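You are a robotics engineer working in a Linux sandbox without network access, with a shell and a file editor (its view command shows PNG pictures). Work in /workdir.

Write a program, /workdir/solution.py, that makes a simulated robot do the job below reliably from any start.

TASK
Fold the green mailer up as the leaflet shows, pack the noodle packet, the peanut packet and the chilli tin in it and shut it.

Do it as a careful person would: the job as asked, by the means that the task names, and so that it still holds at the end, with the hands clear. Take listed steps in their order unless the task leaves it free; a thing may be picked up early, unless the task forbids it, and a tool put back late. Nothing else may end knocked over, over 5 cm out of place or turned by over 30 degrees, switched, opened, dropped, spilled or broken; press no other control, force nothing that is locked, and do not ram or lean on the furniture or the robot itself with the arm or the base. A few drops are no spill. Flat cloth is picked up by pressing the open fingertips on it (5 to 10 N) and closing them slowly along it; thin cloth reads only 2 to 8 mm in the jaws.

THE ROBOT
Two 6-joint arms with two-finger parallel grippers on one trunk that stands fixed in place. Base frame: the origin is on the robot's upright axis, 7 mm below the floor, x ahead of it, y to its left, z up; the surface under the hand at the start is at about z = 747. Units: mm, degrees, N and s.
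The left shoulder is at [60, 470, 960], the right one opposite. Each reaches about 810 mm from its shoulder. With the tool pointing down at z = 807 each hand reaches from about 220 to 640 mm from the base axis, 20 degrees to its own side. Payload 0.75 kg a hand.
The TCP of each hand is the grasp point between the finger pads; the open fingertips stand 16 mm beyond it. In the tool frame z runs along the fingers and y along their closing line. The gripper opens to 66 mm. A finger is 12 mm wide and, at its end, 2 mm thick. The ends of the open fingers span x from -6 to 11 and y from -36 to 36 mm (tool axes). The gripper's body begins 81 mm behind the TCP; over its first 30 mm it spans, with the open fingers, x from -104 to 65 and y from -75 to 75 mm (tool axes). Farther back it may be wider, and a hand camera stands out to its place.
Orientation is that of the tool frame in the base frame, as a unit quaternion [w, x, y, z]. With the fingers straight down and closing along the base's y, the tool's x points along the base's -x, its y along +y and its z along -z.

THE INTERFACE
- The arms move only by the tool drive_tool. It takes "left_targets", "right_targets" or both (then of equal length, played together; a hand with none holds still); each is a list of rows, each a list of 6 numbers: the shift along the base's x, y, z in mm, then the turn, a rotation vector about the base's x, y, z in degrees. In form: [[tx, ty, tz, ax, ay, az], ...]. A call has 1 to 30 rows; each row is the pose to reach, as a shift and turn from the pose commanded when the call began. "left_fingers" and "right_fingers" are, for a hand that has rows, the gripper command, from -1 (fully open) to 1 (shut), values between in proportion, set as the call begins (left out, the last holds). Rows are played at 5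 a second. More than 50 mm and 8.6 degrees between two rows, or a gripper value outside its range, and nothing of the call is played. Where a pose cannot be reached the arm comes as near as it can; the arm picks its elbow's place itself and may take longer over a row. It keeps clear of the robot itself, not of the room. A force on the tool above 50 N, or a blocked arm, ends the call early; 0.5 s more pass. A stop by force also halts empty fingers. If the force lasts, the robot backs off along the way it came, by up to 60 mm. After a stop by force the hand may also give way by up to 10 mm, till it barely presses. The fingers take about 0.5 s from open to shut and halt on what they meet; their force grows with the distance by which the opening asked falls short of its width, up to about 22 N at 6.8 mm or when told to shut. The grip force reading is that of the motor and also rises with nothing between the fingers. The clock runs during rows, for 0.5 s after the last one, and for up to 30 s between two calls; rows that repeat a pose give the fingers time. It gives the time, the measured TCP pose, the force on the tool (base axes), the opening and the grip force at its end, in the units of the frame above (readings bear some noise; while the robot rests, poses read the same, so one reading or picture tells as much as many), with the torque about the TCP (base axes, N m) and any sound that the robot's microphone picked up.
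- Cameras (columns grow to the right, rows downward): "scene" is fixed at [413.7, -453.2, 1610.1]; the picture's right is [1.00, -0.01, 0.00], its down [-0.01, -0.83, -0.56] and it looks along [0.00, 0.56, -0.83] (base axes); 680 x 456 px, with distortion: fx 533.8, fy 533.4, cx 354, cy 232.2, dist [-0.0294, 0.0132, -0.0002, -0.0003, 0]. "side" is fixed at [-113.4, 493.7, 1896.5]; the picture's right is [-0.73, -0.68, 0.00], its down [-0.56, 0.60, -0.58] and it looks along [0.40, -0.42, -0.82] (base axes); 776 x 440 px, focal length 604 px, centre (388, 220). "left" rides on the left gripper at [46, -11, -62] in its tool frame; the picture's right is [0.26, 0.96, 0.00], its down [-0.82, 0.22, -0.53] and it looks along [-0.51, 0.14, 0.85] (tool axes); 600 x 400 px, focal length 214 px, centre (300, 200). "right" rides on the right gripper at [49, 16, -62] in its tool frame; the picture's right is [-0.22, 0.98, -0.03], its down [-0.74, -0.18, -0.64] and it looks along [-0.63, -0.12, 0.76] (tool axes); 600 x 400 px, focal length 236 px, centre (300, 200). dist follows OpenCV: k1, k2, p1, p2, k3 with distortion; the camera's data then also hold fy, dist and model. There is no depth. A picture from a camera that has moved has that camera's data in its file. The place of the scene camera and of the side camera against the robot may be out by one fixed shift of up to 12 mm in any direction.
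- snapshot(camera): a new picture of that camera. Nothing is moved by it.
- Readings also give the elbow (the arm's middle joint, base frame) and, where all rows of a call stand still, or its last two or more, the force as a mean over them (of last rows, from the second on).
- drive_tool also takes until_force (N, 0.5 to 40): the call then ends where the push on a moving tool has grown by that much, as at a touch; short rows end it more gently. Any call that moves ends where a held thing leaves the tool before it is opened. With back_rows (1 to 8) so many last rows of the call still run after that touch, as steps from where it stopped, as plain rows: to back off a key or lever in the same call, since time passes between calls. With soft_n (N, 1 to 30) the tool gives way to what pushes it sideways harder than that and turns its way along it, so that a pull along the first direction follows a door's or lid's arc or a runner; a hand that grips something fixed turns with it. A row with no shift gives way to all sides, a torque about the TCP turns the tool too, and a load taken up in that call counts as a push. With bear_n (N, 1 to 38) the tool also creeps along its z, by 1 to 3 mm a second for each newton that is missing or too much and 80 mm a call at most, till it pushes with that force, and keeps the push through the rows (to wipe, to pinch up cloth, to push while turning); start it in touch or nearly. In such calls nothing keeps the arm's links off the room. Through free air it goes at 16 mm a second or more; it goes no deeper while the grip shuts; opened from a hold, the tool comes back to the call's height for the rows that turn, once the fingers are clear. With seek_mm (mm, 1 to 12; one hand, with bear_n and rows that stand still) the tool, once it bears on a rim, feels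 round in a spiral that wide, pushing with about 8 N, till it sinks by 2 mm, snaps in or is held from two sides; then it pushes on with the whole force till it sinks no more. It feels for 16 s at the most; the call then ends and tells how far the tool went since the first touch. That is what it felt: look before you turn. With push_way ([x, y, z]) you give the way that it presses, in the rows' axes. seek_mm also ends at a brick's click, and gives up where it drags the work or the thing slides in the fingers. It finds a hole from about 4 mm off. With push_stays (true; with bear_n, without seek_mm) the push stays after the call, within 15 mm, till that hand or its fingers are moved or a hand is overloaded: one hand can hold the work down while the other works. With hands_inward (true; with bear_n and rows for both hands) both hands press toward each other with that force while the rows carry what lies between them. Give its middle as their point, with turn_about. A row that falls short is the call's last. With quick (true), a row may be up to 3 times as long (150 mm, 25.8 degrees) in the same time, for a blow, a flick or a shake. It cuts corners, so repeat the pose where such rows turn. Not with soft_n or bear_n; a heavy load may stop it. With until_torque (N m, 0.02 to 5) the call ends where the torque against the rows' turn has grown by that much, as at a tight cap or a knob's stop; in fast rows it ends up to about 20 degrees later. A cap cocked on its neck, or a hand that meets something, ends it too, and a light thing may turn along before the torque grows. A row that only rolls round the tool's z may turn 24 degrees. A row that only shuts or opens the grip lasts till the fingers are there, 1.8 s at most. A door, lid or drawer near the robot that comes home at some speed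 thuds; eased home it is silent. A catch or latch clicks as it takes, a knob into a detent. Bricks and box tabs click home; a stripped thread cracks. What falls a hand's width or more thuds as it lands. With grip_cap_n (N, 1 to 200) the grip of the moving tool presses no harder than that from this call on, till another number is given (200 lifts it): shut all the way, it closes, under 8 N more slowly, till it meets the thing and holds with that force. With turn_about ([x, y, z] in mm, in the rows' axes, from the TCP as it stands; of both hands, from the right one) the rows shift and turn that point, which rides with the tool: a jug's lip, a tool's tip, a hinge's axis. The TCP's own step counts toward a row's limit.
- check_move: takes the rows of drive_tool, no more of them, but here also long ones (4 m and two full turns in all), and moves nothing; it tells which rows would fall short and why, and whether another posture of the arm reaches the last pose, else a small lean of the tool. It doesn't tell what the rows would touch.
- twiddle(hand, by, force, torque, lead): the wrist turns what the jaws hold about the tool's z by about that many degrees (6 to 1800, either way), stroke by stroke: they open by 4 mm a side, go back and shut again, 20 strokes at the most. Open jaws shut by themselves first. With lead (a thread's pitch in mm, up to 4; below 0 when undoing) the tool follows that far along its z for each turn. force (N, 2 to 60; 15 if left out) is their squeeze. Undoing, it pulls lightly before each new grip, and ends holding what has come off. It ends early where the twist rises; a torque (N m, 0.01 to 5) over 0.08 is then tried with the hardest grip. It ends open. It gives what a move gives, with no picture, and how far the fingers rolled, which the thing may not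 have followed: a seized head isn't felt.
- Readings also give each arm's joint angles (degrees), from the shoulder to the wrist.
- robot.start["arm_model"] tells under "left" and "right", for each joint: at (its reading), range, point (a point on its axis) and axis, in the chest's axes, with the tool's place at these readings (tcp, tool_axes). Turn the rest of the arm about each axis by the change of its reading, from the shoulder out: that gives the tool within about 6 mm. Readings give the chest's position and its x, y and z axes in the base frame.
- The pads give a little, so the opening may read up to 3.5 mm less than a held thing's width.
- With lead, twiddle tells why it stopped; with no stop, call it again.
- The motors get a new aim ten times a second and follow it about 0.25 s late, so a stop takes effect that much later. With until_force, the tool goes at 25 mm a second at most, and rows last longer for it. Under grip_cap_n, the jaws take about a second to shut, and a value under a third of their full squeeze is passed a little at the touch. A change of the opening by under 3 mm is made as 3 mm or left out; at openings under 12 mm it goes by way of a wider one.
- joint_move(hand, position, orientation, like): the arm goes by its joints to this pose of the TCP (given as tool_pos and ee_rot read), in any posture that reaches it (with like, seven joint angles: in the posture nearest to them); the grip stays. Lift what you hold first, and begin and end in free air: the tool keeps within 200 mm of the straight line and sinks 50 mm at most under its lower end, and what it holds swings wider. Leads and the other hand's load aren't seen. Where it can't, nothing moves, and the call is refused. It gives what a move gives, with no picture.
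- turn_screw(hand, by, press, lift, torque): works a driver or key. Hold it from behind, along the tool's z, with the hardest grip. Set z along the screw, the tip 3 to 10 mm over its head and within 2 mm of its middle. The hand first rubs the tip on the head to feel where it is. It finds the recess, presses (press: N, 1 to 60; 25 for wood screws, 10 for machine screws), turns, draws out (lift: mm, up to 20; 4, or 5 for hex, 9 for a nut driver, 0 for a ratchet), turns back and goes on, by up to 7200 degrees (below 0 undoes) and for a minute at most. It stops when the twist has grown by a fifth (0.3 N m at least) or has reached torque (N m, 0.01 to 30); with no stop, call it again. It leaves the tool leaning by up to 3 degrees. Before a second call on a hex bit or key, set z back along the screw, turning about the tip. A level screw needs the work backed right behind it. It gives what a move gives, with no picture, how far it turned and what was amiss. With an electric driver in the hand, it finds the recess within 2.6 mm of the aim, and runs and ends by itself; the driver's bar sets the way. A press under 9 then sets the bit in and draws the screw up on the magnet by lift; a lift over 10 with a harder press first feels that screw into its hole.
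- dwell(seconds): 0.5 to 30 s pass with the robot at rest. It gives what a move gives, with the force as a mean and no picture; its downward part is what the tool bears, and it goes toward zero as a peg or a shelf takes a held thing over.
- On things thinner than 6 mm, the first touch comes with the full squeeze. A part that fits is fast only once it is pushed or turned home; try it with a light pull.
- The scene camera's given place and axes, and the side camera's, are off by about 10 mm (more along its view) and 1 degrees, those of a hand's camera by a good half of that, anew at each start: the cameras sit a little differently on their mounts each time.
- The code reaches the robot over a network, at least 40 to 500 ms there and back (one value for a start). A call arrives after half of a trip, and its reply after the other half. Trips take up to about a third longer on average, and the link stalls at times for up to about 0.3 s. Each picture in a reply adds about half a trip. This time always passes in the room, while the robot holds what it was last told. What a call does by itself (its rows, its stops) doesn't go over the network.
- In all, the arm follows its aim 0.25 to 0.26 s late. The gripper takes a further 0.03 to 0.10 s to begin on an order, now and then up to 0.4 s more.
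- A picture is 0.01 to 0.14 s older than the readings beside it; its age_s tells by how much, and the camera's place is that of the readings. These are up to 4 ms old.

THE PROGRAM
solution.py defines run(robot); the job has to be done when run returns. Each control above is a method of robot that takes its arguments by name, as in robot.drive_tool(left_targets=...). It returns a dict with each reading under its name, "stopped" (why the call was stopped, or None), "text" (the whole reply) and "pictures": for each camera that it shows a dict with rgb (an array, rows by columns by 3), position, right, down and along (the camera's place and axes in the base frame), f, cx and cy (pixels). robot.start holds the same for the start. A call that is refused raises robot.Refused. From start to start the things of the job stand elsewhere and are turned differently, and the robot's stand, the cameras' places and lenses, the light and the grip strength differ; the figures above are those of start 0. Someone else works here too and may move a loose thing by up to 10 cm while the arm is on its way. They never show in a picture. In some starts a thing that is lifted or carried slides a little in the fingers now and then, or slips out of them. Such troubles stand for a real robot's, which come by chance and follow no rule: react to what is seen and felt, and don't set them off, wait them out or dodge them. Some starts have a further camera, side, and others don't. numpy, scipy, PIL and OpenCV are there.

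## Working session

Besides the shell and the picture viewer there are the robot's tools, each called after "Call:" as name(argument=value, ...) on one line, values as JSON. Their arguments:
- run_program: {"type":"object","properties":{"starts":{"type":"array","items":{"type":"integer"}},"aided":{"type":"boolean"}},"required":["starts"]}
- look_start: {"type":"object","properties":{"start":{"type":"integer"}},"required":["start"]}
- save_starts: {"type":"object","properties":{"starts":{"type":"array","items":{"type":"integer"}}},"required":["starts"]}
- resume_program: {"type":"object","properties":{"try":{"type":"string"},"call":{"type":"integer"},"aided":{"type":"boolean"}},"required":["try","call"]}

Start 0 reads:
time_s: 0.0
left_tool_pos: [356.6, 218.1, 1062.7]
left_ee_rot: [-0.008, 0.002, 1.0, 0.008]
left_contact_force: [0.4, 0.8, 0.1]
left_moment: [-0.03, 0.02, 0.0]
left_width: 66.0
left_grip_force: 0.0
left_joint angles: [40.4, 6.6, 0.0, 81.2, -0.1, 93.5, 40.1]
left_elbow: [131.0, 408.9, 1251.0]
right_tool_pos: [283.4, -51.6, 1077.3]
right_ee_rot: [-0.005, -0.004, 1.0, -0.01]
right_contact_force: [0.5, -0.1, -0.1]
right_moment: [-0.01, 0.02, 0.01]
right_width: 66.0
right_grip_force: 0.0
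right_joint angles: [61.9, 26.9, 0.0, 48.4, 0.1, 106.1, 61.4]
right_elbow: [148.8, -303.9, 1201.1]
chest position: [0.1, 0.0, 959.9]
chest axes: [[1.0, 0.0, 0.0], [0.0, 1.0, 0.0], [0.0, 0.0, 1.0]]
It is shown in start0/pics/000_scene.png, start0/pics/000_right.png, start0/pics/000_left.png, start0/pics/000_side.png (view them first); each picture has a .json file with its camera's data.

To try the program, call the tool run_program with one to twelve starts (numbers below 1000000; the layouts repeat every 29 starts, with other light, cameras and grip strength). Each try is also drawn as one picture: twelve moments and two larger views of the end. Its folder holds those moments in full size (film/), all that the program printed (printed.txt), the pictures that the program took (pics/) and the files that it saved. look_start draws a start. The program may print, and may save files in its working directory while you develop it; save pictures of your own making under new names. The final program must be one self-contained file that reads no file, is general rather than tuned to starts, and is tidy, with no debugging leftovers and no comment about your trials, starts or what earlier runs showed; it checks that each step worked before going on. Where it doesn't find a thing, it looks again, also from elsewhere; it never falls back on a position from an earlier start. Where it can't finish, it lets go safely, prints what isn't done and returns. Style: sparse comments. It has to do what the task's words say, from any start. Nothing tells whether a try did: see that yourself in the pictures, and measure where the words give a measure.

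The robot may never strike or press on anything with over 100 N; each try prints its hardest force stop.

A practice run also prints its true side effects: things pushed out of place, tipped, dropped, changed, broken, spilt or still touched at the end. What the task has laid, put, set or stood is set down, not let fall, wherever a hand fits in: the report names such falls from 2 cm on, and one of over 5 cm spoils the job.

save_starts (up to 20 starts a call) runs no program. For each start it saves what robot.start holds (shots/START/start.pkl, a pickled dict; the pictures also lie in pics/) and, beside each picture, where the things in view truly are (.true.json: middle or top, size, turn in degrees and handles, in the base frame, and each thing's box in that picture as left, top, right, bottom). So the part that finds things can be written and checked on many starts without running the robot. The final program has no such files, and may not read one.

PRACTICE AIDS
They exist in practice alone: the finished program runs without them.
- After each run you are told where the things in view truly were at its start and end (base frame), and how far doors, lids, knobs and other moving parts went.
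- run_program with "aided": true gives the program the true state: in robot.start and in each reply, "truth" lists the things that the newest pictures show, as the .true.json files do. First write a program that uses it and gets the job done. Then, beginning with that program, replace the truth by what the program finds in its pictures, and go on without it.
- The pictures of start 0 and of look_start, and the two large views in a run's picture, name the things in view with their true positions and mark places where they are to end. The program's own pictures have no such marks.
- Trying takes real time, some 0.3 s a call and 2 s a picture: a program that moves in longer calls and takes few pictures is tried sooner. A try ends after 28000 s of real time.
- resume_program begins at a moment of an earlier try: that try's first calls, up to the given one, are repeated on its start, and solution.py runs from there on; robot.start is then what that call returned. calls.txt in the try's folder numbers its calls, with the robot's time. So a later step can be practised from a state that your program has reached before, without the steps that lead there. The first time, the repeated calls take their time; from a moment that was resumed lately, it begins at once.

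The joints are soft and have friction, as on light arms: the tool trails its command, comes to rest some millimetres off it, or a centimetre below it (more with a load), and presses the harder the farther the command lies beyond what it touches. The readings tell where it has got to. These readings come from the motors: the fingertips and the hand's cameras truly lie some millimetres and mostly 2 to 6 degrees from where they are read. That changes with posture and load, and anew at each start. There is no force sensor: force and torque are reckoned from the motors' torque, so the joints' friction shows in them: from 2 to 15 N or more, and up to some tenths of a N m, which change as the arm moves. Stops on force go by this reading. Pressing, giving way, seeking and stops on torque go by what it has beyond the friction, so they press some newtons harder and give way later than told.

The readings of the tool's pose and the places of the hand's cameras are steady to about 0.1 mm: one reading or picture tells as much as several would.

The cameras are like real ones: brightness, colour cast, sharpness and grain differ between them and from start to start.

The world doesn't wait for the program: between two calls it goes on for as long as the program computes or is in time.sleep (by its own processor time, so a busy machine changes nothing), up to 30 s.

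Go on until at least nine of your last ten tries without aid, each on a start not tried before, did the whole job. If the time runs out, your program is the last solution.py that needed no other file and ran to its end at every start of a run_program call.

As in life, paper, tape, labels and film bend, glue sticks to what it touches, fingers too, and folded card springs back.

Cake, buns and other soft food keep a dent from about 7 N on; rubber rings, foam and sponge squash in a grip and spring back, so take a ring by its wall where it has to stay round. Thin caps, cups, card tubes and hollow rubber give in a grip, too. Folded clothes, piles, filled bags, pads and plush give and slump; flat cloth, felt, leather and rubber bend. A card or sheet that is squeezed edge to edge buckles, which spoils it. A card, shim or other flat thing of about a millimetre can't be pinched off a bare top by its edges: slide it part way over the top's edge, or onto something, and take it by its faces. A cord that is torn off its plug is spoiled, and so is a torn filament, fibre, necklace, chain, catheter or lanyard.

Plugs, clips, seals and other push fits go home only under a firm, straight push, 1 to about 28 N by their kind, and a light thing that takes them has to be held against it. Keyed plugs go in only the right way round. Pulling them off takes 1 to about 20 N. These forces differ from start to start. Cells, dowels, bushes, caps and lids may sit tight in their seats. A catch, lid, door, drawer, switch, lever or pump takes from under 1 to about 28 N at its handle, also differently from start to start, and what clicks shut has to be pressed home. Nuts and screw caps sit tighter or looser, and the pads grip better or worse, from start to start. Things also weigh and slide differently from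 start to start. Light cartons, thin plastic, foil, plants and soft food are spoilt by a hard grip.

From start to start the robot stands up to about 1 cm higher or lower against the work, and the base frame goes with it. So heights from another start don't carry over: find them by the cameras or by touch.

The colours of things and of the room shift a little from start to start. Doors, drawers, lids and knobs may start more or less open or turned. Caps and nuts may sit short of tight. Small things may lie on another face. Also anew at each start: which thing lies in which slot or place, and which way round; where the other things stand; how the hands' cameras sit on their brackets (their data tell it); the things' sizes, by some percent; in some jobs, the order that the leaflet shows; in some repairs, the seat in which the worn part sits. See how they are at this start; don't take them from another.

```bash
cd /workdir; ls -laR . | head -50; cat start0/pics/*.json; nproc; free -g; python3 -c "import cv2, scipy, numpy; print(cv2.__version__, scipy.__version__, numpy.__version__)"
```

```text
.:
total 16
drwxr-xr-x  4 agent agent 4096 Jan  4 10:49 .
drwxr-xr-x 22 root  root  4096 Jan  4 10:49 ..
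drwxr-xr-x  2 agent agent 4096 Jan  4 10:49 pics
drwxr-xr-x  3 agent agent 4096 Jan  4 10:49 start0

./pics:
total 8
drwxr-xr-x 2 agent agent 4096 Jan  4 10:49 .
drwxr-xr-x 4 agent agent 4096 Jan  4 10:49 ..

./start0:
total 12
drwxr-xr-x 3 agent agent 4096 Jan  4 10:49 .
drwxr-xr-x 4 agent agent 4096 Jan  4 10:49 ..
drwxr-xr-x 2 agent agent 4096 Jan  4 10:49 pics

./start0/pics:
total 1680
drwxr-xr-x 2 agent agent   4096 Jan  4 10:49 .
drwxr-xr-x 3 agent agent   4096 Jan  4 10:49 ..
-rw-r--r-- 1 agent agent    195 Jan  1  1970 000_left.json
-rw-r--r-- 1 agent agent 340438 Jan  1  1970 000_left.png
-rw-r--r-- 1 agent agent    196 Jan  1  1970 000_right.json
-rw-r--r-- 1 agent agent 334945 Jan  1  1970 000_right.png
-rw-r--r-- 1 agent agent    272 Jan  1  1970 000_scene.json
-rw-r--r-- 1 agent agent 440570 Jan  1  1970 000_scene.png
-rw-r--r-- 1 agent agent    197 Jan  1  1970 000_side.json
-rw-r--r-- 1 agent agent 570901 Jan  1  1970 000_side.png
{"position": [311.0, 205.5, 1123.5], "right": [-0.2612, 0.9651, 0.0172], "down": [0.8251, 0.214, 0.5229], "along": [0.5011, 0.1508, -0.8521], "f": 214.4, "cx": 300.0, "cy": 200.0, "age_s": 0.045}{"position": [235.2, -35.0, 1139.2], "right": [0.2075, 0.9782, 0.006], "down": [0.7511, -0.1633, 0.6397], "along": [0.6267, -0.1283, -0.7686], "f": 235.7, "cx": 300.0, "cy": 200.0, "age_s": 0.025}{"position": [413.7, -453.2, 1610.1], "right": [1.0, -0.006, 0.0], "down": [-0.005, -0.8303, -0.5573], "along": [0.0033, 0.5573, -0.8303], "f": 533.8, "cx": 354.0, "cy": 232.2, "fy": 533.4, "dist": [-0.0294, 0.0132, -0.0002, -0.0003, 0], "model": "radial", "age_s": 0.115}{"position": [-113.4, 493.7, 1896.5], "right": [-0.7297, -0.6838, 0.0], "down": [-0.5582, 0.5956, -0.5777], "along": [0.395, -0.4215, -0.8163], "f": 604.4, "cx": 388.0, "cy": 220.0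, "age_s": 0.077}2
               total        used        free      shared  buff/cache   available
Mem:               3           0           3           0           0           3
Swap:              0           0           0
4.12.0 1.16.1 2.3.5
```

View /workdir/start0/pics/000_scene.png

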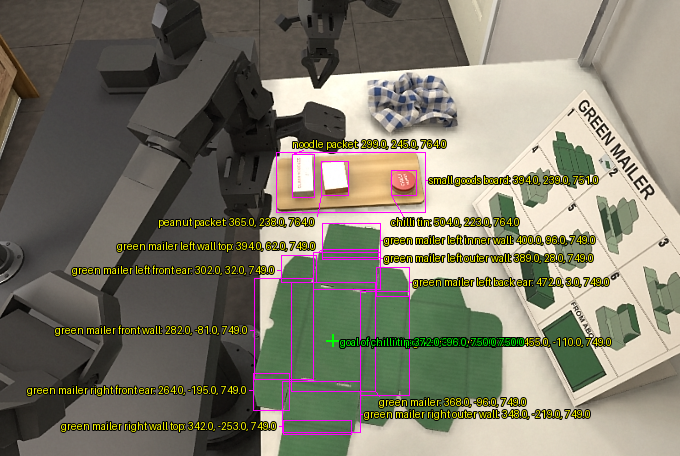

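View /workdir/start0/pics/000_side.png

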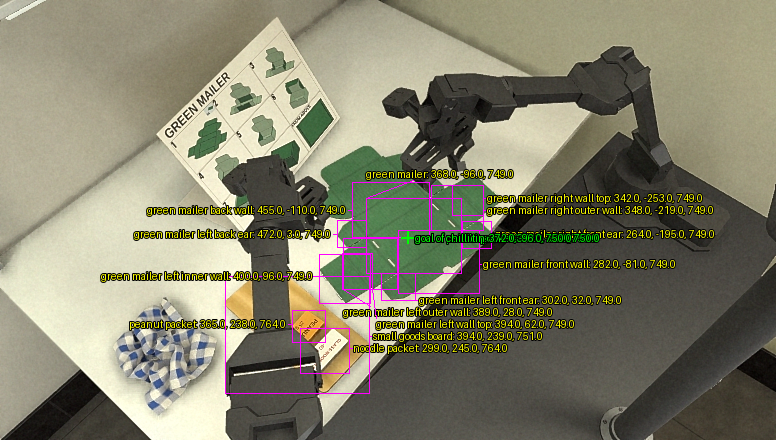

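View /workdir/start0/pics/000_left.png

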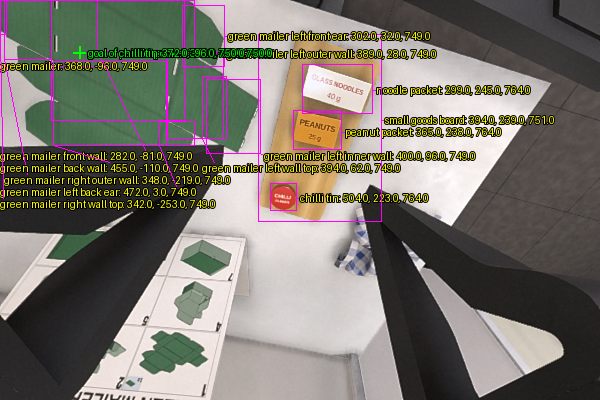

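View /workdir/start0/pics/000_right.png

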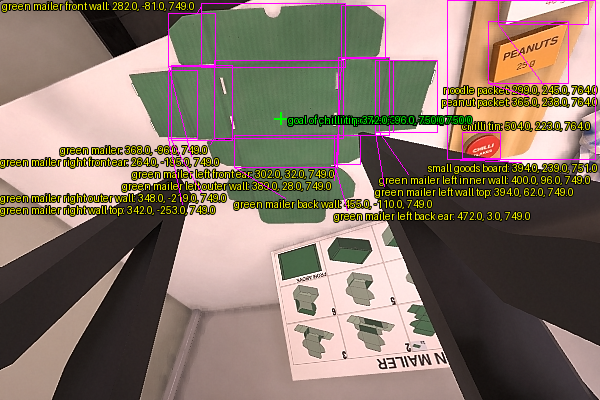

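Call:
save_starts(starts=[0,1,2,3,4,5,6,7,8,9,10,11,12,13,14,15,16,17,18,19])

```text
shots/0: start.pkl, pics/000_scene.true.json, pics/000_right.true.json, pics/000_left.true.json, pics/000_side.true.json
shots/1: start.pkl, pics/000_scene.true.json, pics/000_right.true.json, pics/000_left.true.json, pics/000_side.true.json
shots/2: start.pkl, pics/000_scene.true.json, pics/000_right.true.json, pics/000_left.true.json, pics/000_side.true.json
shots/3: start.pkl, pics/000_scene.true.json, pics/000_right.true.json, pics/000_left.true.json, pics/000_side.true.json
shots/4: start.pkl, pics/000_scene.true.json, pics/000_right.true.json, pics/000_left.true.json, pics/000_side.true.json
shots/5: start.pkl, pics/000_scene.true.json, pics/000_right.true.json, pics/000_left.true.json, pics/000_side.true.json
shots/6: start.pkl, pics/000_scene.true.json, pics/000_right.true.json, pics/000_left.true.json, pics/000_side.true.json
shots/7: start.pkl, pics/000_scene.true.json, pics/000_right.true.json, pics/000_left.true.json, pics/000_side.true.json
shots/8: start.pkl, pics/000_scene.true.json, pics/000_right.true.json, pics/000_left.true.json, pics/000_side.true.json
shots/9: start.pkl, pics/000_scene.true.json, pics/000_right.true.json, pics/000_left.true.json, pics/000_side.true.json
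shots/10: start.pkl, pics/000_scene.true.json, pics/000_right.true.json, pics/000_left.true.json, pics/000_side.true.json
shots/11: start.pkl, pics/000_scene.true.json, pics/000_right.true.json, pics/000_left.true.json, pics/000_side.true.json
shots/12: start.pkl, pics/000_scene.true.json, pics/000_right.true.json, pics/000_left.true.json, pics/000_side.true.json
shots/13: start.pkl, pics/000_scene.true.json, pics/000_right.true.json, pics/000_left.true.json, pics/000_side.true.json
shots/14: start.pkl, pics/000_scene.true.json, pics/000_right.true.json, pics/000_left.true.json, pics/000_side.true.json
shots/15: start.pkl, pics/000_scene.true.json, pics/000_right.true.json, pics/000_left.true.json, pics/000_side.true.json
shots/16: start.pkl, pics/000_scene.true.json, pics/000_right.true.json, pics/000_left.true.json, pics/000_side.true.json
shots/17: start.pkl, pics/000_scene.true.json, pics/000_right.true.json, pics/000_left.true.json, pics/000_side.true.json
shots/18: start.pkl, pics/000_scene.true.json, pics/000_right.true.json, pics/000_left.true.json, pics/000_side.true.json
shots/19: start.pkl, pics/000_scene.true.json, pics/000_right.true.json, pics/000_left.true.json, pics/000_side.true.json
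```

```bash
cd /workdir; ls shots/0/pics; cat shots/0/pics/000_scene.true.json; echo; python3 -c "
import pickle
d=pickle.load(open('shots/0/start.pkl','rb'))
for k,v in d.items():
    if k!='pictures': print(k,':',v)
for c,p in d['pictures'].items():
    print(c,{k:(v if k!='rgb' else v.shape) for k,v in p.items()})
"; pip list 2>/dev/null
```

```text
000_left.json
000_left.png
000_left.true.json
000_right.json
000_right.png
000_right.true.json
000_scene.json
000_scene.png
000_scene.true.json
000_side.json
000_side.png
000_side.true.json
{"time_s": 0.0, "things": [{"name": "green mailer", "centre": [368.0, -96.0, 749.0], "size": [186.0, 113.0, 3.0], "yaw": -99.0, "tilt": 0, "foot_top_z": [747.0, 750.0], "box": [291, 282, 375, 391]}, {"name": "noodle packet", "centre": [299.0, 245.0, 764.0], "size": [97.0, 43.0, 18.0], "yaw": 94.0, "tilt": 0, "foot_top_z": [756.0, 773.0], "box": [292, 154, 314, 197]}, {"name": "green mailer inside", "top": [372.0, -96.0, 750.0], "size": [142.0, 86.0], "yaw": -99.0}, {"name": "peanut packet", "centre": [365.0, 238.0, 764.0], "size": [71.0, 48.0, 16.0], "yaw": 97.0, "tilt": 0, "foot_top_z": [756.0, 772.0], "box": [321, 161, 348, 195]}, {"name": "chilli tin", "centre": [504.0, 223.0, 764.0], "size": [51.0, 51.0, 17.0], "yaw": 102.0, "tilt": 0, "foot_top_z": [756.0, 773.0], "box": [391, 170, 416, 195]}, {"name": "small goods board", "centre": [394.0, 239.0, 751.0], "size": [135.0, 298.0, 8.0], "yaw": -87.0, "tilt": 0, "foot_top_z": [747.0, 756.0], "box": [276, 152, 425, 212]}, {"name": "green mailer front wall", "centre": [282.0, -81.0, 749.0], "moves": "turns", "axis": [0.16, 0.99, 0.0], "pivot": [312.0, -86.0, 749.0], "now": 0.0, "shut_open": [90.0, 0.0], "box": [254, 278, 313, 379]}, {"name": "green mailer left front ear", "centre": [302.0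, 32.0, 749.0], "handles": [[309.0, 50.0, 749.0]], "moves": "turns", "axis": [0.99, -0.16, 0.0], "pivot": [295.0, 7.0, 749.0], "now": -0.0, "shut_open": [90.0, 0.0], "box": [281, 255, 316, 282]}, {"name": "green mailer left inner wall", "centre": [400.0, 96.0, 749.0], "handles": [[404.0, 119.0, 749.0]], "moves": "turns", "axis": [0.99, -0.16, 0.0], "pivot": [395.0, 65.0, 749.0], "now": 0.0, "shut_open": [90.0, 0.0], "box": [322, 223, 380, 257]}, {"name": "green mailer left outer wall", "centre": [389.0, 28.0, 749.0], "moves": "turns", "axis": [0.99, -0.16, 0.0], "pivot": [383.0, -4.0, 749.0], "now": -0.0, "shut_open": [90.0, 0.0], "box": [313, 252, 380, 289]}, {"name": "green mailer left wall top", "centre": [394.0, 62.0, 749.0], "moves": "turns", "axis": [0.99, -0.16, 0.0], "pivot": [394.0, 58.0, 749.0], "now": 0.0, "shut_open": [90.0, 0.0], "box": [322, 249, 378, 259]}, {"name": "green mailer right front ear", "centre": [264.0, -195.0, 749.0], "handles": [[264.0, -215.0, 749.0]], "moves": "turns", "axis": [-0.99, 0.16, 0.0], "pivot": [266.0, -170.0, 749.0], "now": -0.0, "shut_open": [90.0, 0.0], "box": [253, 373, 289, 410]}, {"name": "green mailer right outer wall", "centre": [348.0, -219.0, 749.0], "moves": "turns", "axis": [-0.99, 0.16, 0.0], "pivot": [353.0, -188.0, 749.0], "now": -0.0, "shut_open": [90.0, 0.0], "box": [282, 381, 360, 432]}, {"name": "green mailer back wall", "centre": [455.0, -110.0, 749.0], "moves": "turns", "axis": [-0.16, -0.99, 0.0], "pivot": [424.0, -105.0, 749.0], "now": -0.0, "shut_open": [90.0, 0.0], "box": [360, 291, 409, 395]}, {"name": "green mailer left back ear", "centre": [472.0, 3.0, 749.0], "handles": [[472.0, 23.0, 749.0]], "moves": "turns", "axis": [0.99, -0.16, 0.0], "pivot": [470.0, -22.0, 749.0], "now": 0.0, "shut_open": [90.0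, 0.0], "box": [376, 267, 409, 296]}, {"name": "green mailer right wall top", "centre": [342.0, -253.0, 749.0], "moves": "turns", "axis": [-0.99, 0.16, 0.0], "pivot": [342.0, -250.0, 749.0], "now": 0.0, "shut_open": [90.0, 0.0], "box": [283, 420, 351, 434]}]}
stopped : None
text : time_s: 0.0
left_tool_pos: [356.6, 218.1, 1062.7]
left_ee_rot: [-0.008, 0.002, 1.0, 0.008]
left_contact_force: [0.4, 0.8, 0.1]
left_moment: [-0.03, 0.02, 0.0]
left_width: 66.0
left_grip_force: 0.0
left_joint angles: [40.4, 6.6, 0.0, 81.2, -0.1, 93.5, 40.1]
left_elbow: [131.0, 408.9, 1251.0]
right_tool_pos: [283.4, -51.6, 1077.3]
right_ee_rot: [-0.005, -0.004, 1.0, -0.01]
right_contact_force: [0.5, -0.1, -0.1]
right_moment: [-0.01, 0.02, 0.01]
right_width: 66.0
right_grip_force: 0.0
right_joint angles: [61.9, 26.9, 0.0, 48.4, 0.1, 106.1, 61.4]
right_elbow: [148.8, -303.9, 1201.1]
chest position: [0.1, 0.0, 959.9]
chest axes: [[1.0, 0.0, 0.0], [0.0, 1.0, 0.0], [0.0, 0.0, 1.0]]
time_s : 0.0
left_tool_pos : [356.6, 218.1, 1062.7]
left_ee_rot : [-0.008, 0.002, 1.0, 0.008]
left_contact_force : [0.4, 0.8, 0.1]
left_moment : [-0.03, 0.02, 0.0]
left_width : 66.0
left_grip_force : 0.0
left_joint angles : [40.4, 6.6, 0.0, 81.2, -0.1, 93.5, 40.1]
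left_elbow : [131.0, 408.9, 1251.0]
right_tool_pos : [283.4, -51.6, 1077.3]
right_ee_rot : [-0.005, -0.004, 1.0, -0.01]
right_contact_force : [0.5, -0.1, -0.1]
right_moment : [-0.01, 0.02, 0.01]
right_width : 66.0
right_grip_force : 0.0
right_joint angles : [61.9, 26.9, 0.0, 48.4, 0.1, 106.1, 61.4]
right_elbow : [148.8, -303.9, 1201.1]
chest position : [0.1, 0.0, 959.9]
chest axes : [[1.0, 0.0, 0.0], [0.0, 1.0, 0.0], [0.0, 0.0, 1.0]]
arm_model : {'left': {'at': [40.39, 6.61, 0.0, 81.22, -0.06, 93.46, 40.13], 'range': [[-175.0, 175.0], [-104.0, 70.0], [0.0, 0.0], [2.0, 178.0], [-175.0, 175.0], [-105.0, 126.0], [-175.0, 175.0]], 'point': [[60.0, 470.0, -48.0], [60.0, 470.0, 0.0], [60.0, 470.0, 0.0], [131.4, 409.3, 291.2], [283.6, 279.8, 298.7], [359.7, 215.0, 302.5], [358.0, 216.7, 197.8]], 'axis': [[0.0, 0.0, -1.0], [0.648, 0.7617, 0.0], [0.0, 0.0, 0.0], [0.648, 0.7617, 0.0], [-0.7611, 0.6475, -0.0379], [0.6479, 0.7617, 0.0011], [0.0165, -0.0154, 0.9997]], 'slides': [False, False, False, False, False, False, False], 'tcp': [356.5, 218.1, 102.8], 'tool_axes': [[-0.9999, 0.0036, 0.0157], [0.0039, 0.9999, 0.0153], [-0.0157, 0.0154, -0.9998]]}, 'right': {'at': [61.88, 26.86, 0.0, 48.38, 0.09, 106.05, 61.39], 'range': [[-175.0, 175.0], [-104.0, 70.0], [0.0, 0.0], [2.0, 178.0], [-175.0, 175.0], [-105.0, 126.0], [-175.0, 175.0]], 'point': [[60.0, -470.0, -48.1], [60.0, -470.0, 0.0], [60.0, -470.0, 0.0], [148.9, -303.6, 240.7], [240.1, -133.0, 291.7], [285.6, -47.7, 317.2], [284.4, -49.8, 212.5]], 'axis': [[0.0, 0.0, 1.0], [-0.882, 0.4713, 0.0], [0.0, 0.0, 0.0], [-0.882, 0.4713, 0.0], [0.4557, 0.8529, 0.2548], [-0.8822, 0.4709, 0.0014], [-0.0119, -0.0192, -0.9997]], 'slides': [False, False, False, False, False, False, False], 'tcp': [283.3, -51.6, 117.5], 'tool_axes': [[-0.9999,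 -0.0081, 0.0113], [-0.0083, 0.9998, -0.0191], [-0.0111, -0.0192, -0.9998]]}}
scene {'position': array([ 413.7, -453.2, 1610.1]), 'right': array([ 1.   , -0.006,  0.   ]), 'down': array([-0.005 , -0.8303, -0.5573]), 'along': array([ 0.0033,  0.5573, -0.8303]), 'f': 533.8, 'cx': 354.0, 'cy': 232.2, 'fy': 533.4, 'dist': array([-0.0294,  0.0132, -0.0002, -0.0003,  0.    ]), 'model': 'radial', 'age_s': 0.115, 'rgb': (456, 680, 3)}
right {'position': array([ 235.2,  -35. , 1139.2]), 'right': array([0.2075, 0.9782, 0.006 ]), 'down': array([ 0.7511, -0.1633,  0.6397]), 'along': array([ 0.6267, -0.1283, -0.7686]), 'f': 235.7, 'cx': 300.0, 'cy': 200.0, 'age_s': 0.025, 'rgb': (400, 600, 3)}
left {'position': array([ 311. ,  205.5, 1123.5]), 'right': array([-0.2612,  0.9651,  0.0172]), 'down': array([0.8251, 0.214 , 0.5229]), 'along': array([ 0.5011,  0.1508, -0.8521]), 'f': 214.4, 'cx': 300.0, 'cy': 200.0, 'age_s': 0.045, 'rgb': (400, 600, 3)}
side {'position': array([-113.4,  493.7, 1896.5]), 'right': array([-0.7297, -0.6838,  0.    ]), 'down': array([-0.5582,  0.5956, -0.5777]), 'along': array([ 0.395 , -0.4215, -0.8163]), 'f': 604.4, 'cx': 388.0, 'cy': 220.0, 'age_s': 0.077, 'rgb': (440, 776, 3)}
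```

Call:
save_starts(starts=[20,21,22,23,24,25,26,27,28,29,30,31,32,33,34,35,36,37,38,39])

```text
shots/20: start.pkl, pics/000_scene.true.json, pics/000_right.true.json, pics/000_left.true.json, pics/000_side.true.json
shots/21: start.pkl, pics/000_scene.true.json, pics/000_right.true.json, pics/000_left.true.json, pics/000_side.true.json
shots/22: start.pkl, pics/000_scene.true.json, pics/000_right.true.json, pics/000_left.true.json, pics/000_side.true.json
shots/23: start.pkl, pics/000_scene.true.json, pics/000_right.true.json, pics/000_left.true.json, pics/000_side.true.json
shots/24: start.pkl, pics/000_scene.true.json, pics/000_right.true.json, pics/000_left.true.json, pics/000_side.true.json
shots/25: start.pkl, pics/000_scene.true.json, pics/000_right.true.json, pics/000_left.true.json, pics/000_side.true.json
shots/26: start.pkl, pics/000_scene.true.json, pics/000_right.true.json, pics/000_left.true.json, pics/000_side.true.json
shots/27: start.pkl, pics/000_scene.true.json, pics/000_right.true.json, pics/000_left.true.json, pics/000_side.true.json
shots/28: start.pkl, pics/000_scene.true.json, pics/000_right.true.json, pics/000_left.true.json, pics/000_side.true.json
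shots/29: start.pkl, pics/000_scene.true.json, pics/000_right.true.json, pics/000_left.true.json, pics/000_side.true.json
shots/30: start.pkl, pics/000_scene.true.json, pics/000_right.true.json, pics/000_left.true.json, pics/000_side.true.json
shots/31: start.pkl, pics/000_scene.true.json, pics/000_right.true.json, pics/000_left.true.json, pics/000_side.true.json
shots/32: start.pkl, pics/000_scene.true.json, pics/000_right.true.json, pics/000_left.true.json, pics/000_side.true.json
shots/33: start.pkl, pics/000_scene.true.json, pics/000_right.true.json, pics/000_left.true.json, pics/000_side.true.json
shots/34: start.pkl, pics/000_scene.true.json, pics/000_right.true.json, pics/000_left.true.json, pics/000_side.true.json
shots/35: start.pkl, pics/000_scene.true.json, pics/000_right.true.json, pics/000_left.true.json, pics/000_side.true.json
shots/36: start.pkl, pics/000_scene.true.json, pics/000_right.true.json, pics/000_left.true.json, pics/000_side.true.json
shots/37: start.pkl, pics/000_scene.true.json, pics/000_right.true.json, pics/000_left.true.json, pics/000_side.true.json
shots/38: start.pkl, pics/000_scene.true.json, pics/000_right.true.json, pics/000_left.true.json, pics/000_side.true.json
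shots/39: start.pkl, pics/000_scene.true.json, pics/000_right.true.json, pics/000_left.true.json, pics/000_side.true.json
```

```bash
cd /workdir; mkdir -p tools view; cat > tools/montage.py <<'E'
import sys,cv2,numpy as np
def montage(files,cols,scale,out,labels=None):
    ims=[]
    for i,f in enumerate(files):
        im=cv2.imread(f) if isinstance(f,str) else f
        im=cv2.resize(im,None,fx=scale,fy=scale,interpolation=cv2.INTER_AREA if scale<1 else cv2.INTER_CUBIC)
        lab=labels[i] if labels else (f[-28:] if isinstance(f,str) else str(i))
        cv2.putText(im,lab,(3,12),0,0.42,(0,0,0),3);cv2.putText(im,lab,(3,12),0,0.42,(0,255,255),1)
        ims.append(im)
    h=max(i.shape[0] for i in ims);w=max(i.shape[1] for i in ims)
    rows=(len(ims)+cols-1)//cols
    M=np.zeros((rows*h,cols*w,3),np.uint8)
    for i,im in enumerate(ims):
        M[i//cols*h:i//cols*h+im.shape[0],i%cols*w:i%cols*w+im.shape[1]]=im
    cv2.imwrite(out,M)
if __name__=='__main__':
    montage(sys.argv[4:],int(sys.argv[2]),float(sys.argv[3]),sys.argv[1])
E
python3 tools/montage.py view/a.png 4 0.6 $(for i in $(seq 0 15); do echo shots/$i/pics/000_scene.png; done)
python3 tools/montage.py view/b.png 4 0.6 $(for i in $(seq 16 31); do echo shots/$i/pics/000_scene.png; done)
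python3 - <<'E'
import json,glob,pickle
for s in range(40):
    T={}
    for f in glob.glob(f'shots/{s}/pics/*.true.json'):
        for t in json.load(open(f))['things']: T[t['name']]=t
    if s==0:
        for k,t in T.items(): print({a:b for a,b in t.items() if a!='box'})
    g=lambda n:(T[n].get('centre'),T[n]['size'],T[n]['yaw']) if n in T else None
    print(s,len(T),g('green mailer'),'|',g('small goods board'))
E
```

```text
{'name': 'green mailer', 'centre': [368.0, -96.0, 749.0], 'size': [186.0, 113.0, 3.0], 'yaw': -99.0, 'tilt': 0, 'foot_top_z': [747.0, 750.0]}
{'name': 'noodle packet', 'centre': [299.0, 245.0, 764.0], 'size': [97.0, 43.0, 18.0], 'yaw': 94.0, 'tilt': 0, 'foot_top_z': [756.0, 773.0]}
{'name': 'green mailer inside', 'top': [372.0, -96.0, 750.0], 'size': [142.0, 86.0], 'yaw': -99.0}
{'name': 'peanut packet', 'centre': [365.0, 238.0, 764.0], 'size': [71.0, 48.0, 16.0], 'yaw': 97.0, 'tilt': 0, 'foot_top_z': [756.0, 772.0]}
{'name': 'chilli tin', 'centre': [504.0, 223.0, 764.0], 'size': [51.0, 51.0, 17.0], 'yaw': 102.0, 'tilt': 0, 'foot_top_z': [756.0, 773.0]}
{'name': 'small goods board', 'centre': [394.0, 239.0, 751.0], 'size': [135.0, 298.0, 8.0], 'yaw': -87.0, 'tilt': 0, 'foot_top_z': [747.0, 756.0]}
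{'name': 'green mailer front wall', 'centre': [282.0, -81.0, 749.0], 'moves': 'turns', 'axis': [0.16, 0.99, 0.0], 'pivot': [312.0, -86.0, 749.0], 'now': 0.0, 'shut_open': [90.0, 0.0]}
{'name': 'green mailer left front ear', 'centre': [302.0, 32.0, 749.0], 'handles': [[309.0, 50.0, 749.0]], 'moves': 'turns', 'axis': [0.99, -0.16, 0.0], 'pivot': [295.0, 7.0, 749.0], 'now': -0.0, 'shut_open': [90.0, 0.0]}
{'name': 'green mailer left inner wall', 'centre': [400.0, 96.0, 749.0], 'handles': [[404.0, 119.0, 749.0]], 'moves': 'turns', 'axis': [0.99, -0.16, 0.0], 'pivot': [395.0, 65.0, 749.0], 'now': 0.0, 'shut_open': [90.0, 0.0]}
{'name': 'green mailer left outer wall', 'centre': [389.0, 28.0, 749.0], 'moves': 'turns', 'axis': [0.99, -0.16, 0.0], 'pivot': [383.0, -4.0, 749.0], 'now': -0.0, 'shut_open': [90.0, 0.0]}
{'name': 'green mailer left wall top', 'centre': [394.0, 62.0, 749.0], 'moves': 'turns', 'axis': [0.99, -0.16, 0.0], 'pivot': [394.0, 58.0, 749.0], 'now': 0.0, 'shut_open': [90.0, 0.0]}
{'name': 'green mailer right front ear', 'centre': [264.0, -195.0, 749.0], 'handles': [[264.0, -215.0, 749.0]], 'moves': 'turns', 'axis': [-0.99, 0.16, 0.0], 'pivot': [266.0, -170.0, 749.0], 'now': -0.0, 'shut_open': [90.0, 0.0]}
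{'name': 'green mailer right outer wall', 'centre': [348.0, -219.0, 749.0], 'moves': 'turns', 'axis': [-0.99, 0.16, 0.0], 'pivot': [353.0, -188.0, 749.0], 'now': -0.0, 'shut_open': [90.0, 0.0]}
{'name': 'green mailer back wall', 'centre': [455.0, -110.0, 749.0], 'moves': 'turns', 'axis': [-0.16, -0.99, 0.0], 'pivot': [424.0, -105.0, 749.0], 'now': -0.0, 'shut_open': [90.0, 0.0]}
{'name': 'green mailer left back ear', 'centre': [472.0, 3.0, 749.0], 'handles': [[472.0, 23.0, 749.0]], 'moves': 'turns', 'axis': [0.99, -0.16, 0.0], 'pivot': [470.0, -22.0, 749.0], 'now': 0.0, 'shut_open': [90.0, 0.0]}
{'name': 'green mailer right wall top', 'centre': [342.0, -253.0, 749.0], 'moves': 'turns', 'axis': [-0.99, 0.16, 0.0], 'pivot': [342.0, -250.0, 749.0], 'now': 0.0, 'shut_open': [90.0, 0.0]}
0 16 ([368.0, -96.0, 749.0], [186.0, 113.0, 3.0], -99.0) | ([394.0, 239.0, 751.0], [135.0, 298.0, 8.0], -87.0)
1 16 ([324.0, -142.0, 749.0], [186.0, 113.0, 3.0], -89.0) | ([426.0, 148.0, 752.0], [131.0, 283.0, 8.0], -108.0)
2 16 ([346.0, -75.0, 732.0], [186.0, 113.0, 3.0], -108.0) | ([467.0, 245.0, 735.0], [148.0, 300.0, 8.0], -102.0)
3 16 ([305.0, -159.0, 749.0], [186.0, 113.0, 3.0], -121.0) | ([361.0, 191.0, 752.0], [130.0, 302.0, 8.0], -99.0)
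4 16 ([248.0, -260.0, 744.0], [186.0, 113.0, 3.0], -66.0) | ([437.0, 61.0, 747.0], [132.0, 280.0, 8.0], -97.0)
5 16 ([383.0, -274.0, 749.0], [186.0, 113.0, 3.0], -59.0) | ([470.0, 64.0, 751.0], [141.0, 324.0, 8.0], -107.0)
6 16 ([363.0, -134.0, 742.0], [186.0, 113.0, 3.0], -87.0) | ([462.0, 195.0, 745.0], [146.0, 324.0, 8.0], -103.0)
7 16 ([318.0, -106.0, 739.0], [186.0, 113.0, 3.0], -94.0) | None
8 16 ([435.0, -279.0, 747.0], [186.0, 113.0, 3.0], -98.0) | ([375.0, 113.0, 750.0], [139.0, 284.0, 8.0], 5.0)
9 16 ([350.0, -169.0, 741.0], [186.0, 113.0, 3.0], -113.0) | None
10 16 ([339.0, -109.0, 738.0], [186.0, 113.0, 3.0], -100.0) | ([443.0, 211.0, 741.0], [140.0, 300.0, 8.0], -89.0)
11 16 ([362.0, -112.0, 746.0], [186.0, 113.0, 3.0], -68.0) | None
12 16 ([331.0, -129.0, 747.0], [186.0, 113.0, 3.0], -90.0) | ([379.0, 206.0, 750.0], [141.0, 289.0, 8.0], -99.0)
13 16 ([422.0, -213.0, 745.0], [186.0, 113.0, 3.0], -123.0) | ([474.0, 115.0, 748.0], [131.0, 282.0, 8.0], -97.0)
14 16 ([352.0, -160.0, 734.0], [186.0, 113.0, 3.0], -104.0) | ([487.0, 184.0, 737.0], [136.0, 322.0, 9.0], -98.0)
15 16 ([388.0, -140.0, 740.0], [186.0, 113.0, 3.0], -111.0) | ([353.0, 228.0, 742.0], [137.0, 277.0, 8.0], -178.0)
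16 16 ([333.0, -230.0, 742.0], [186.0, 113.0, 3.0], -73.0) | ([415.0, 99.0, 745.0], [144.0, 290.0, 8.0], -99.0)
17 16 ([359.0, -150.0, 739.0], [186.0, 113.0, 3.0], -80.0) | ([431.0, 163.0, 742.0], [150.0, 307.0, 8.0], 95.0)
18 16 ([239.0, -179.0, 737.0], [186.0, 113.0, 3.0], -102.0) | ([385.0, 134.0, 740.0], [137.0, 305.0, 8.0], -99.0)
19 16 ([322.0, -79.0, 733.0], [186.0, 113.0, 3.0], -124.0) | None
20 16 ([329.0, -49.0, 737.0], [186.0, 113.0, 3.0], -92.0) | ([404.0, 285.0, 740.0], [131.0, 305.0, 8.0], -91.0)
21 16 ([397.0, -257.0, 732.0], [186.0, 113.0, 3.0], -81.0) | ([478.0, 117.0, 734.0], [143.0, 302.0, 8.0], -92.0)
22 16 ([317.0, -180.0, 732.0], [186.0, 113.0, 3.0], -137.0) | ([387.0, 126.0, 734.0], [141.0, 306.0, 8.0], 83.0)
23 16 ([381.0, -203.0, 736.0], [186.0, 113.0, 3.0], -108.0) | ([474.0, 94.0, 738.0], [134.0, 317.0, 8.0], -107.0)
24 16 ([328.0, -171.0, 743.0], [186.0, 113.0, 3.0], -86.0) | ([432.0, 185.0, 746.0], [137.0, 278.0, 8.0], -95.0)
25 16 ([323.0, -106.0, 742.0], [186.0, 113.0, 3.0], -55.0) | ([376.0, 206.0, 745.0], [137.0, 290.0, 8.0], -90.0)
26 16 ([329.0, -135.0, 743.0], [186.0, 113.0, 3.0], -69.0) | ([390.0, 228.0, 745.0], [140.0, 310.0, 8.0], 92.0)
27 16 ([338.0, -187.0, 735.0], [186.0, 113.0, 3.0], -94.0) | None
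28 16 ([452.0, -203.0, 747.0], [186.0, 113.0, 3.0], -127.0) | None
29 16 ([368.0, -96.0, 749.0], [186.0, 113.0, 3.0], -99.0) | ([394.0, 239.0, 751.0], [135.0, 298.0, 8.0], -87.0)
30 16 ([324.0, -142.0, 749.0], [186.0, 113.0, 3.0], -89.0) | ([426.0, 148.0, 752.0], [131.0, 283.0, 8.0], -108.0)
31 16 ([346.0, -75.0, 732.0], [186.0, 113.0, 3.0], -108.0) | ([467.0, 245.0, 735.0], [148.0, 300.0, 8.0], -102.0)
32 16 ([305.0, -159.0, 749.0], [186.0, 113.0, 3.0], -121.0) | ([361.0, 191.0, 752.0], [130.0, 302.0, 8.0], -99.0)
33 16 ([248.0, -260.0, 744.0], [186.0, 113.0, 3.0], -66.0) | ([437.0, 61.0, 747.0], [132.0, 280.0, 8.0], -97.0)
34 16 ([383.0, -274.0, 749.0], [186.0, 113.0, 3.0], -59.0) | ([470.0, 64.0, 751.0], [141.0, 324.0, 8.0], -107.0)
35 16 ([363.0, -133.0, 742.0], [186.0, 113.0, 3.0], -87.0) | ([462.0, 195.0, 745.0], [146.0, 324.0, 8.0], -103.0)
36 16 ([318.0, -106.0, 739.0], [186.0, 113.0, 3.0], -94.0) | ([506.0, 165.0, 742.0], [132.0, 285.0, 8.0], -99.0)
37 16 ([435.0, -279.0, 747.0], [186.0, 113.0, 3.0], -98.0) | None
38 16 ([350.0, -169.0, 741.0], [186.0, 113.0, 3.0], -113.0) | ([416.0, 184.0, 743.0], [137.0, 304.0, 8.0], -88.0)
39 16 ([339.0, -109.0, 738.0], [186.0, 113.0, 3.0], -100.0) | ([443.0, 211.0, 741.0], [140.0, 300.0, 8.0], -89.0)
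```

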